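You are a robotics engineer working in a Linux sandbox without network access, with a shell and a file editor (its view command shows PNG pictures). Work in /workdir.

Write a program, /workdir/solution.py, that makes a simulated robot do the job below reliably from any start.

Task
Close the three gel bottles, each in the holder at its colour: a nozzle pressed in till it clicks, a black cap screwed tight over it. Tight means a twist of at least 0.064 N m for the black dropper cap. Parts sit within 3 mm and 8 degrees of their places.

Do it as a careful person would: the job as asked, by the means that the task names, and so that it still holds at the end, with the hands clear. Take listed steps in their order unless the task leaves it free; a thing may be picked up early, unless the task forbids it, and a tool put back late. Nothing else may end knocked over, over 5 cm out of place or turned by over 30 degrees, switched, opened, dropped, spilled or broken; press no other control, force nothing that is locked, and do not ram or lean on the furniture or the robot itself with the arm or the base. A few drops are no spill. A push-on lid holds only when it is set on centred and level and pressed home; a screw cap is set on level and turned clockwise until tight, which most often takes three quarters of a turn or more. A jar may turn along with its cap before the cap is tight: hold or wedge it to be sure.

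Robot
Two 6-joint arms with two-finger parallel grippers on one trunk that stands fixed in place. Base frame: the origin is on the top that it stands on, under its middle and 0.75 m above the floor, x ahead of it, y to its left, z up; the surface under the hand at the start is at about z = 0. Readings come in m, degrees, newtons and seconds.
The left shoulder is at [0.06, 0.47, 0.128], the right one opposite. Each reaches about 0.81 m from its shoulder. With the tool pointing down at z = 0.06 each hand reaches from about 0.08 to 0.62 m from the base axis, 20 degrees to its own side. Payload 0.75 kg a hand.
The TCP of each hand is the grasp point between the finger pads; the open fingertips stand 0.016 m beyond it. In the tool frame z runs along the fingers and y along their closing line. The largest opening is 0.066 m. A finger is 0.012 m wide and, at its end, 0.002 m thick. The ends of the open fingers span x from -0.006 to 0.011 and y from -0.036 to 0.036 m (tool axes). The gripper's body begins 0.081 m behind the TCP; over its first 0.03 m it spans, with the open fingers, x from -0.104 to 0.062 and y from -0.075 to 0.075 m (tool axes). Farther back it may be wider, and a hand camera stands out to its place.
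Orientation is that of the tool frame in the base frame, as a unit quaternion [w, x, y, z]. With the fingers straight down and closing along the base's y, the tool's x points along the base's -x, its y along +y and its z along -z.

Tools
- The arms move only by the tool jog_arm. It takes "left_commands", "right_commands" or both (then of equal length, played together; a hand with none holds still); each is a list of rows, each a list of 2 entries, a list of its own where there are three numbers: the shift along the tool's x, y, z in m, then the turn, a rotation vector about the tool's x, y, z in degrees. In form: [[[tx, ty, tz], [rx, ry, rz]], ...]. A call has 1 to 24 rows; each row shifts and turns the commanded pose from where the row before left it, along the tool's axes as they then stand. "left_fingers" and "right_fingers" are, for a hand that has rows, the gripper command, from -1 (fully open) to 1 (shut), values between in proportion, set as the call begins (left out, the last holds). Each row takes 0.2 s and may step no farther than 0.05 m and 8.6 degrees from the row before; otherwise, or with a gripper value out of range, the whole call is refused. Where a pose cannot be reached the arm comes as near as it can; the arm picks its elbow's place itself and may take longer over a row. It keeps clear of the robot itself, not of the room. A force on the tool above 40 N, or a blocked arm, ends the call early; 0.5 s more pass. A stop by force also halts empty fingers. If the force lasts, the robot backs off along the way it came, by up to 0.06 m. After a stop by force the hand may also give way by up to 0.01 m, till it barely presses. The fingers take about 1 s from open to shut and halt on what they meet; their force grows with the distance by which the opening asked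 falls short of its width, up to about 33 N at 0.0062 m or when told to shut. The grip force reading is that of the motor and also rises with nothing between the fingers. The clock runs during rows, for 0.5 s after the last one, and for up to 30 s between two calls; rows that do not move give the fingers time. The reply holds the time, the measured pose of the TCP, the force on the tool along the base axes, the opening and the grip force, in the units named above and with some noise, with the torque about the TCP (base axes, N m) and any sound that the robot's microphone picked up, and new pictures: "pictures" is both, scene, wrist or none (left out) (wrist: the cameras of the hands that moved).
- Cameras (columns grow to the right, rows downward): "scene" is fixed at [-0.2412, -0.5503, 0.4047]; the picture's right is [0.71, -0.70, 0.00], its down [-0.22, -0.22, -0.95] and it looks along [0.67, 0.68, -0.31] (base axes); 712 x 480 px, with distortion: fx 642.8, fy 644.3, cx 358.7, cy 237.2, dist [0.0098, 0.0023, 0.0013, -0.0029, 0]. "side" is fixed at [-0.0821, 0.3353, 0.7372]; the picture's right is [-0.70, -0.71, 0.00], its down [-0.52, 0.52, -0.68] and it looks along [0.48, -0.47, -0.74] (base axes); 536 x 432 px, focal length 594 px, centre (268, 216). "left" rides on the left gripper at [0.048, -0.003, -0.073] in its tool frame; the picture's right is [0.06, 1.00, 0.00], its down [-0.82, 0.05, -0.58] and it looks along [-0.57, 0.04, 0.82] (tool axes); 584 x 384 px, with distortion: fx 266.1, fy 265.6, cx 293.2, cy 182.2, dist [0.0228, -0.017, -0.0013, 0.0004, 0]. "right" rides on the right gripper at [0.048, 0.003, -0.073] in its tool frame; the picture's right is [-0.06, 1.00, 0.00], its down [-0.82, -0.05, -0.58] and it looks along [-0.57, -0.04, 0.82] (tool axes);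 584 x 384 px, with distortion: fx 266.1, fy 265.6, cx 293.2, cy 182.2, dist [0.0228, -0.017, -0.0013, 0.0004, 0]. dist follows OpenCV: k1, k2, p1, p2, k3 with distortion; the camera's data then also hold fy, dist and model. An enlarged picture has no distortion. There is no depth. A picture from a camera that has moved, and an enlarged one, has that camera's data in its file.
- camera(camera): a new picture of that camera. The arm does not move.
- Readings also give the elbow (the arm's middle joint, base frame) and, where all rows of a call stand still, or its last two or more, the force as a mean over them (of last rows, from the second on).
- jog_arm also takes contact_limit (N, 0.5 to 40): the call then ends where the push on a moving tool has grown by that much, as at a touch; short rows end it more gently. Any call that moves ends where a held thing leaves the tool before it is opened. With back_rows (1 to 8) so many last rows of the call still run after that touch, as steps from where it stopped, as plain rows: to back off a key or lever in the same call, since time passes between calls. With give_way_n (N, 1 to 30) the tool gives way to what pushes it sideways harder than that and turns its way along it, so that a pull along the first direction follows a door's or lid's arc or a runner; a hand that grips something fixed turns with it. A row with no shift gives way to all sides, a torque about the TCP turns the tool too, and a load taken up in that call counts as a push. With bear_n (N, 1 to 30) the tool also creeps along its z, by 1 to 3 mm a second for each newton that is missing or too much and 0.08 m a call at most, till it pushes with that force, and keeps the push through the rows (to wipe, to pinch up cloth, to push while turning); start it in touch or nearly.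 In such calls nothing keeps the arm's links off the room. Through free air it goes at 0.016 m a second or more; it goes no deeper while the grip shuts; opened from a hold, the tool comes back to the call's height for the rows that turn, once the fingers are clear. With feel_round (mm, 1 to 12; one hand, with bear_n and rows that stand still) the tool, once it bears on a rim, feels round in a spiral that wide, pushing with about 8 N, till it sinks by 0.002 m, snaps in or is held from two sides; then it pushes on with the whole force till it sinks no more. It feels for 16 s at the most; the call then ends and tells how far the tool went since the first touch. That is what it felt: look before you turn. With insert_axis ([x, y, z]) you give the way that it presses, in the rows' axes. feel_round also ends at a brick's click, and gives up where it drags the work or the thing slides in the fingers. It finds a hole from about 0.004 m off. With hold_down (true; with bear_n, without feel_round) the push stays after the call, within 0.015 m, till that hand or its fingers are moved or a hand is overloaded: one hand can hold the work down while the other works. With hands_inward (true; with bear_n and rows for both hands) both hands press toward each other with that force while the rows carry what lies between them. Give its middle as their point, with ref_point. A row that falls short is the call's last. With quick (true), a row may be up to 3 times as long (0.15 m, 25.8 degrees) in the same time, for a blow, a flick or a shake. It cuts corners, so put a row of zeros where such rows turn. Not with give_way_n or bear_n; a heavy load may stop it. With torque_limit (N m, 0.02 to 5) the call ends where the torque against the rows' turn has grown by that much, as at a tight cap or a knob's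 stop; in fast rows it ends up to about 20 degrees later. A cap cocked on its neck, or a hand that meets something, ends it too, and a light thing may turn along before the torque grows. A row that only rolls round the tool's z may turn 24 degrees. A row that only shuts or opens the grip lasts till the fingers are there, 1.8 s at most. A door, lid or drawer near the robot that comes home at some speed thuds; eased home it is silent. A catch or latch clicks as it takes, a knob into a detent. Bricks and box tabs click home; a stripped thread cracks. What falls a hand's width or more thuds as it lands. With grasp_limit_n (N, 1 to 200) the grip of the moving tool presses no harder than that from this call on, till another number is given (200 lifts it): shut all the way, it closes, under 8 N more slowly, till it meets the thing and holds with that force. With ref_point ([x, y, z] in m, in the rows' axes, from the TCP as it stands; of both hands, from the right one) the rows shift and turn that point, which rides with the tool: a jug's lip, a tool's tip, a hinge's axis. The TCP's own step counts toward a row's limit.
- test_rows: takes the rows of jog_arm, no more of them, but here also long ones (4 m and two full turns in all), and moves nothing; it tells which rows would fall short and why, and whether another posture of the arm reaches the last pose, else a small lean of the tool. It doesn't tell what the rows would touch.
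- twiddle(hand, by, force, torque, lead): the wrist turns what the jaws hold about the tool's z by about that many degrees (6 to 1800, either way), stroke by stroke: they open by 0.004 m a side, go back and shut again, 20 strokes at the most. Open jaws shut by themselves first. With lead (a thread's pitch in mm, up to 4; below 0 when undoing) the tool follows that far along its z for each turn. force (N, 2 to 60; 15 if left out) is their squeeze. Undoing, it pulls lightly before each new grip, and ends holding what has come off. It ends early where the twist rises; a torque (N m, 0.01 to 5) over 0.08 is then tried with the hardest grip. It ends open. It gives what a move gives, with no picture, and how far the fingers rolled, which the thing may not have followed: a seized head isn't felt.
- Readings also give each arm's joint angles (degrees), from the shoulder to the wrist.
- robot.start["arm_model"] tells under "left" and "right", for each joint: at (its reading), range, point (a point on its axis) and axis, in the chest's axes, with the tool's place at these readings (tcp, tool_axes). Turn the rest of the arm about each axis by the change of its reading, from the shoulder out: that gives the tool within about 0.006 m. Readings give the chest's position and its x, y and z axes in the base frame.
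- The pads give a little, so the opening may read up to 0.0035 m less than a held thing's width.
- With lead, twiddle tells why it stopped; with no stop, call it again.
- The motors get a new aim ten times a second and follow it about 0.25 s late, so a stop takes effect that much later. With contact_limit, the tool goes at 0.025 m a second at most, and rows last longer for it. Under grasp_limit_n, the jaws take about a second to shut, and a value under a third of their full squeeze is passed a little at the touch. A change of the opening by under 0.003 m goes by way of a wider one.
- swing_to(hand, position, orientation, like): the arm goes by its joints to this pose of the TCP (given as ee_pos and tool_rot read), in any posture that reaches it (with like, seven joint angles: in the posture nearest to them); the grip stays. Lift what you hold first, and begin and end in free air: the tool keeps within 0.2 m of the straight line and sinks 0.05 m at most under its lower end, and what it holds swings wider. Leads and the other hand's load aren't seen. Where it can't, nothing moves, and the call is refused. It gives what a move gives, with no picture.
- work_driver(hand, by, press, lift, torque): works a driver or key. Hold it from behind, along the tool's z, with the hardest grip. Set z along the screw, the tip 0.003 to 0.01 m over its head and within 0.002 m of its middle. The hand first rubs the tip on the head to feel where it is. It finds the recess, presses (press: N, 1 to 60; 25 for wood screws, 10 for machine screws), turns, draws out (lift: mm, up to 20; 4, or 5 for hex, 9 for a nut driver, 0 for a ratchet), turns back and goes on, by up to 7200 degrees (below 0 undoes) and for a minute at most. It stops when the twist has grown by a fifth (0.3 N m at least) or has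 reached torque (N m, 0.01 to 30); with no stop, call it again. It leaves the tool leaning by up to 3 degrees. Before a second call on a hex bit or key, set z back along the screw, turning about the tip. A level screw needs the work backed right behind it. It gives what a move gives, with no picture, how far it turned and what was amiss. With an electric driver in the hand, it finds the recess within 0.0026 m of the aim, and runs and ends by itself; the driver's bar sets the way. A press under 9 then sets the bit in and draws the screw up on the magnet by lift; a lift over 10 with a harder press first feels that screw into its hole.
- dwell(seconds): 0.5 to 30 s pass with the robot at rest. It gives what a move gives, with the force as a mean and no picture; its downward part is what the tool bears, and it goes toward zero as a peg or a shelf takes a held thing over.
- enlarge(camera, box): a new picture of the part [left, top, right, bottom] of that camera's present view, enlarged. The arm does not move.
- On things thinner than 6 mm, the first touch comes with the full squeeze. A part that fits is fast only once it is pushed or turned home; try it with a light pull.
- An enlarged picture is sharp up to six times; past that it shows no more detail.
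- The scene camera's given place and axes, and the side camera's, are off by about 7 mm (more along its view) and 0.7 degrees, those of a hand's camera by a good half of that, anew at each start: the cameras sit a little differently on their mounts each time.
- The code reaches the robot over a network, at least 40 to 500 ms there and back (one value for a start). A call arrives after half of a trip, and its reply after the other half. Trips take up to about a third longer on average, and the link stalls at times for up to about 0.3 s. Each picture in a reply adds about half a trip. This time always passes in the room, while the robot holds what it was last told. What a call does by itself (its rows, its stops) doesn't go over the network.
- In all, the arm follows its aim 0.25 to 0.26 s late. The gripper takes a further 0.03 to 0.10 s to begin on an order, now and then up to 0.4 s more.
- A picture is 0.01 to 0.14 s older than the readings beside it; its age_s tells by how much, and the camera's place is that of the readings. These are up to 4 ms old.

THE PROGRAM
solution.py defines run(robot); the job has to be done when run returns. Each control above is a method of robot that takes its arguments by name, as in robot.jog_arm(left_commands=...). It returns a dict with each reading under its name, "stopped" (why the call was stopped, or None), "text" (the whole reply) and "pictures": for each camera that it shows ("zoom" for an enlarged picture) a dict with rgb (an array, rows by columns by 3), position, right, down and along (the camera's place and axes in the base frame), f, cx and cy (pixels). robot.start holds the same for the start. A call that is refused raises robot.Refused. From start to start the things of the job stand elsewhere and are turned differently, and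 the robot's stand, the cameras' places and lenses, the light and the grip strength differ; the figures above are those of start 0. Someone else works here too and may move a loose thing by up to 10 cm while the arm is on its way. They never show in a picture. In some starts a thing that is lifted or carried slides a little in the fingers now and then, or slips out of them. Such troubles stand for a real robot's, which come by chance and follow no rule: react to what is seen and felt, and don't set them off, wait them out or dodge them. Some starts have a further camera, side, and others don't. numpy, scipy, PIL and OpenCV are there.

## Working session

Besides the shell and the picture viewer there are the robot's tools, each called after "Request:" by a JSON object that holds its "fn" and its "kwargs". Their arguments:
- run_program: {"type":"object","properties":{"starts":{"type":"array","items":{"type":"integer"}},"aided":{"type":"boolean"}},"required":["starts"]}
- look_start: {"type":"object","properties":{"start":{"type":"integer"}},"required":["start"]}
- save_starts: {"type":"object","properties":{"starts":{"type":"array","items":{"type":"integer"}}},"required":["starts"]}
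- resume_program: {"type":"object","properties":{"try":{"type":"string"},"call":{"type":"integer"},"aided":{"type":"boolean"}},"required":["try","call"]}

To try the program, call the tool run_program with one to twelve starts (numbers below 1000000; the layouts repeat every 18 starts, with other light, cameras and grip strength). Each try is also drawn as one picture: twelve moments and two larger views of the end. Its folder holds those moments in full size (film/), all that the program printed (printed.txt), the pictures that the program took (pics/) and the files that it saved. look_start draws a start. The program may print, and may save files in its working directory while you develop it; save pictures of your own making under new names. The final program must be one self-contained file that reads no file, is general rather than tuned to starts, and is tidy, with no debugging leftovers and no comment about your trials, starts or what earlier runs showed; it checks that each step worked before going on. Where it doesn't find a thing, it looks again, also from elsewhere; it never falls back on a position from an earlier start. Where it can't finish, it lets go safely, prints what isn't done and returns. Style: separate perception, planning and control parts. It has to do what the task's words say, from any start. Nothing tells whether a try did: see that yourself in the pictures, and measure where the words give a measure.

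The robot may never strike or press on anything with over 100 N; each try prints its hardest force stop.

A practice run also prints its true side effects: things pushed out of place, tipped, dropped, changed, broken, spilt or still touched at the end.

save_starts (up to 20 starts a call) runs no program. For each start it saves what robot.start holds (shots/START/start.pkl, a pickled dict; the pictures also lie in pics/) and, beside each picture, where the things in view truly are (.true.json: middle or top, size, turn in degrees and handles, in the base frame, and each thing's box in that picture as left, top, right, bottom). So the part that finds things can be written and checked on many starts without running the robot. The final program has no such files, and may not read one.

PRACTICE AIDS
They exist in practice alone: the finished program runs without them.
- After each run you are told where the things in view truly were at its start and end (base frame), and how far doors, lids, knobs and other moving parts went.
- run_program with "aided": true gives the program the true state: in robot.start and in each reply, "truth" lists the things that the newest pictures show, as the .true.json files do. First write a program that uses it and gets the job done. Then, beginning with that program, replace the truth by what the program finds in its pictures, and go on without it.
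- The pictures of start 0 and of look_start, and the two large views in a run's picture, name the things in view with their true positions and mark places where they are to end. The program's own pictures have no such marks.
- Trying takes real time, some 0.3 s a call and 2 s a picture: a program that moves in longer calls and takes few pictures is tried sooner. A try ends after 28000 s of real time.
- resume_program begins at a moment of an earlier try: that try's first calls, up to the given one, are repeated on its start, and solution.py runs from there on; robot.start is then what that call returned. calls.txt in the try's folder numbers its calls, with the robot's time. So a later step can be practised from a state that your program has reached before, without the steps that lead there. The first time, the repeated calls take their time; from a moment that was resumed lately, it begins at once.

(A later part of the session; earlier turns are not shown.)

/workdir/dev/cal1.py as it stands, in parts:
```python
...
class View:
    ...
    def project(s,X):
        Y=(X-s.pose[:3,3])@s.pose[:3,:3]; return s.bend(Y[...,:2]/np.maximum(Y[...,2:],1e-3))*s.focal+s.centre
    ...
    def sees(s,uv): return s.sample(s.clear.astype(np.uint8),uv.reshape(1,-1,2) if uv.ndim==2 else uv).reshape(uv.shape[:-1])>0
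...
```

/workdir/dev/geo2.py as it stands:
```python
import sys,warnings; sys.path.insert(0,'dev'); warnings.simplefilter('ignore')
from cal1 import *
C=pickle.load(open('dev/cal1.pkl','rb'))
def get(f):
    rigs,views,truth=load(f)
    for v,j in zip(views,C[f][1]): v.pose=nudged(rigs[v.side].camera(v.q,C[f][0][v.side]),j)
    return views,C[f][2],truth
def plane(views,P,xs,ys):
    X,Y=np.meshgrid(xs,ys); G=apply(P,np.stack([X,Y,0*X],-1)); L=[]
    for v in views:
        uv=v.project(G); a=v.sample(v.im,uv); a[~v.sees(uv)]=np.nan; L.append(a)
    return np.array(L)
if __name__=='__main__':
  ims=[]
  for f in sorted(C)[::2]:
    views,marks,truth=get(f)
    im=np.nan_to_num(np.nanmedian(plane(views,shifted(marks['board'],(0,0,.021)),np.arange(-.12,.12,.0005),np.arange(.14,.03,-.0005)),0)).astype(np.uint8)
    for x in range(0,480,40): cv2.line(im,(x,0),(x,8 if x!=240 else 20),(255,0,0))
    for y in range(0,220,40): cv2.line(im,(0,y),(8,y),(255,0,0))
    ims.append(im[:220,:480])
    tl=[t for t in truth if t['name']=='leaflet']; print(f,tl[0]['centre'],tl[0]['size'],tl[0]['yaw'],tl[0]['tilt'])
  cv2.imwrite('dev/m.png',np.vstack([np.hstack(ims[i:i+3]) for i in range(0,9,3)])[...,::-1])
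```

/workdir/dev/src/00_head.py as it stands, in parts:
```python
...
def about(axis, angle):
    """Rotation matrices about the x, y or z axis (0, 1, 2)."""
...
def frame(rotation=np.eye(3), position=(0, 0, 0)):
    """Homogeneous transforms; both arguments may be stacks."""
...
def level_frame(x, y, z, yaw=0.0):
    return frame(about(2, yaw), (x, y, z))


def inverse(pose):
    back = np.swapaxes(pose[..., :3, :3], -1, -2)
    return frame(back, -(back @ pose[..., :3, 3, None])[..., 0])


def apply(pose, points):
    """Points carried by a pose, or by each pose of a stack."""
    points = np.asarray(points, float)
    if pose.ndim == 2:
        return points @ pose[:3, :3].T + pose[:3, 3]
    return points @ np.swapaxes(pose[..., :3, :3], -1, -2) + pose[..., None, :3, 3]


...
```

View /workdir/dev/m.png

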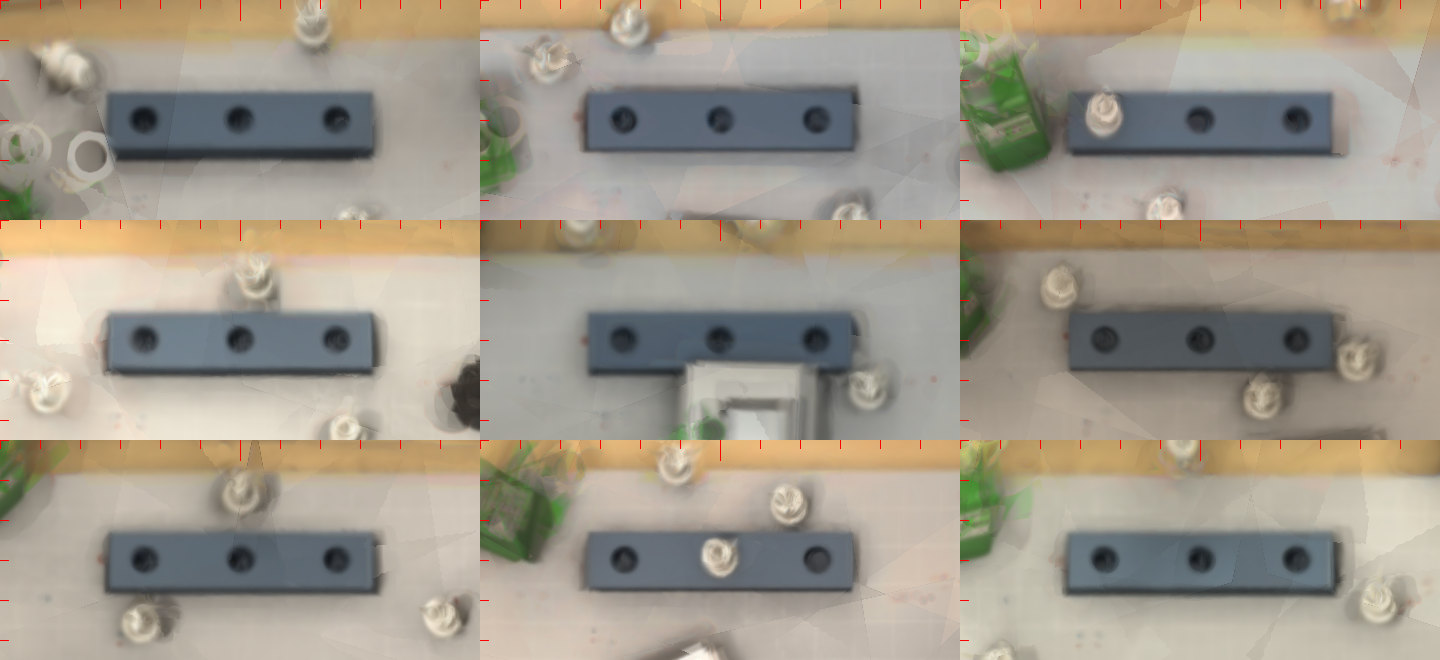

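```bash
cd /workdir && cat > dev/geo3.py <<'E'
import sys,warnings; sys.path.insert(0,'dev'); warnings.simplefilter('ignore')
from geo2 import *
ims=[]
for f in [sorted(C)[i] for i in (0,4,13)]:
    views,marks,truth=get(f); tl=[t for t in truth if t['name']=='leaflet'][0]; th=[t for t in truth if t['name']=='bottle holder'][0]
    G=marks['holder']@inverse(level_frame(*th['centre'][:2],0,th['yaw']*DEG))
    P0=G@level_frame(*tl['centre'][:2],0,tl['yaw']*DEG); res=[]
    for y0 in np.arange(-.104,-.084,.002):
        for sl in range(51,60):
            A=plane(views,P0@frame(about(0,sl*DEG),(0,y0,0)),np.arange(-.19,.19,.002),np.arange(.02,.2,.002)).mean(-1)
            A=A/np.nanmedian(A,axis=(1,2),keepdims=True); ok=np.isfinite(A).sum(0)>=2
            res.append((np.nanmean(np.nanstd(A,0)[ok]).round(4),y0.round(4),sl))
    res.sort(); print(res[:4]); _,y0,sl=res[0]
    im=np.nan_to_num(np.nanmedian(plane(views,P0@frame(about(0,sl*DEG),(0,y0,0)),np.arange(-.25,.25,.001),np.arange(.35,-.03,-.001)),0)).astype(np.uint8)
    for y in (350,50): cv2.line(im,(0,y),(30,y),(255,0,0))
    for x in (40,460): cv2.line(im,(x,360),(x,380),(255,0,0))
    ims.append(im[:380,:500])
cv2.imwrite('dev/m.png',np.hstack(ims)[...,::-1])
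E
OMP_NUM_THREADS=1 timeout 550 python3 dev/geo3.py
```

```text
[(np.float32(0.0468), np.float64(-0.102), 59), (np.float32(0.0469), np.float64(-0.104), 59), (np.float32(0.048), np.float64(-0.104), 58), (np.float32(0.0507), np.float64(-0.1), 59)]
[(np.float32(0.0827), np.float64(-0.102), 59), (np.float32(0.0841), np.float64(-0.104), 58), (np.float32(0.0845), np.float64(-0.1), 59), (np.float32(0.0858), np.float64(-0.102), 58)]
[(np.float32(0.0787), np.float64(-0.1), 59), (np.float32(0.0806), np.float64(-0.102), 59), (np.float32(0.0813), np.float64(-0.102), 58), (np.float32(0.0819), np.float64(-0.104), 58)]
```

View /workdir/dev/m.png

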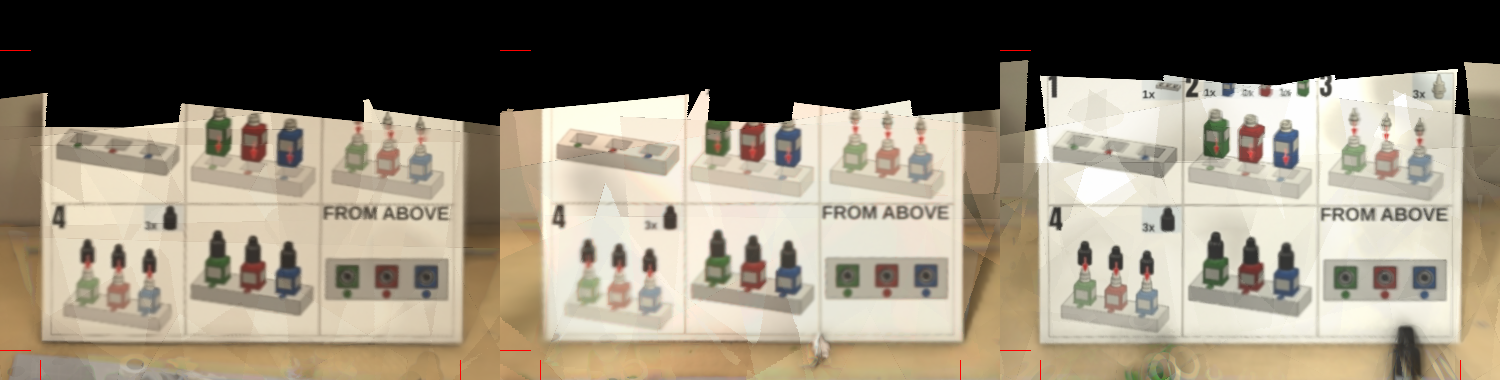

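```bash
cd /workdir && cat > dev/geo4.py <<'E'
import sys,warnings; sys.path.insert(0,'dev'); warnings.simplefilter('ignore')
from geo2 import *
rows=[]
for i in (0,3,4,7,8,10,16):
    f=sorted(C)[i]
    views,marks,truth=get(f); th=[t for t in truth if t['name']=='bottle holder'][0]
    G=marks['holder']@inverse(level_frame(*th['centre'][:2],0,th['yaw']*DEG))
    N=sorted([t for t in truth if 'nozzle' in t['name']],key=lambda t:-t['tilt'])
    for t in N[:2 if i in(10,7) else 1]:
        ims=[]
        for v in views:
            uv=v.project(apply(G,[t['centre']]))
            if v.sees(uv)[0]: ims.append(cv2.resize(cv2.getRectSubPix(v.rgb,(56,56),tuple(uv[0])),(168,168),interpolation=cv2.INTER_CUBIC))
        print(i,t['centre'],t['tilt'],len(ims))
        rows.append(np.hstack((ims+[ims[0]*0]*8)[:8]))
cv2.imwrite('dev/m.png',np.vstack(rows)[...,::-1])
E
OMP_NUM_THREADS=1 timeout 550 python3 dev/geo4.py
```

```text
0 [0.471, 0.026, 0.016] 102 7
3 [0.377, -0.005, 0.016] 102 9
4 [0.475, 0.024, 0.01] 77 7
7 [0.468, 0.098, 0.007] 102 8
7 [0.444, 0.14, 0.025] 0 7
8 [0.444, 0.023, 0.007] 102 7
10 [0.355, 0.126, 0.025] 0 8
10 [0.302, 0.023, 0.025] 0 8
16 [0.331, 0.101, 0.025] 0 6
```

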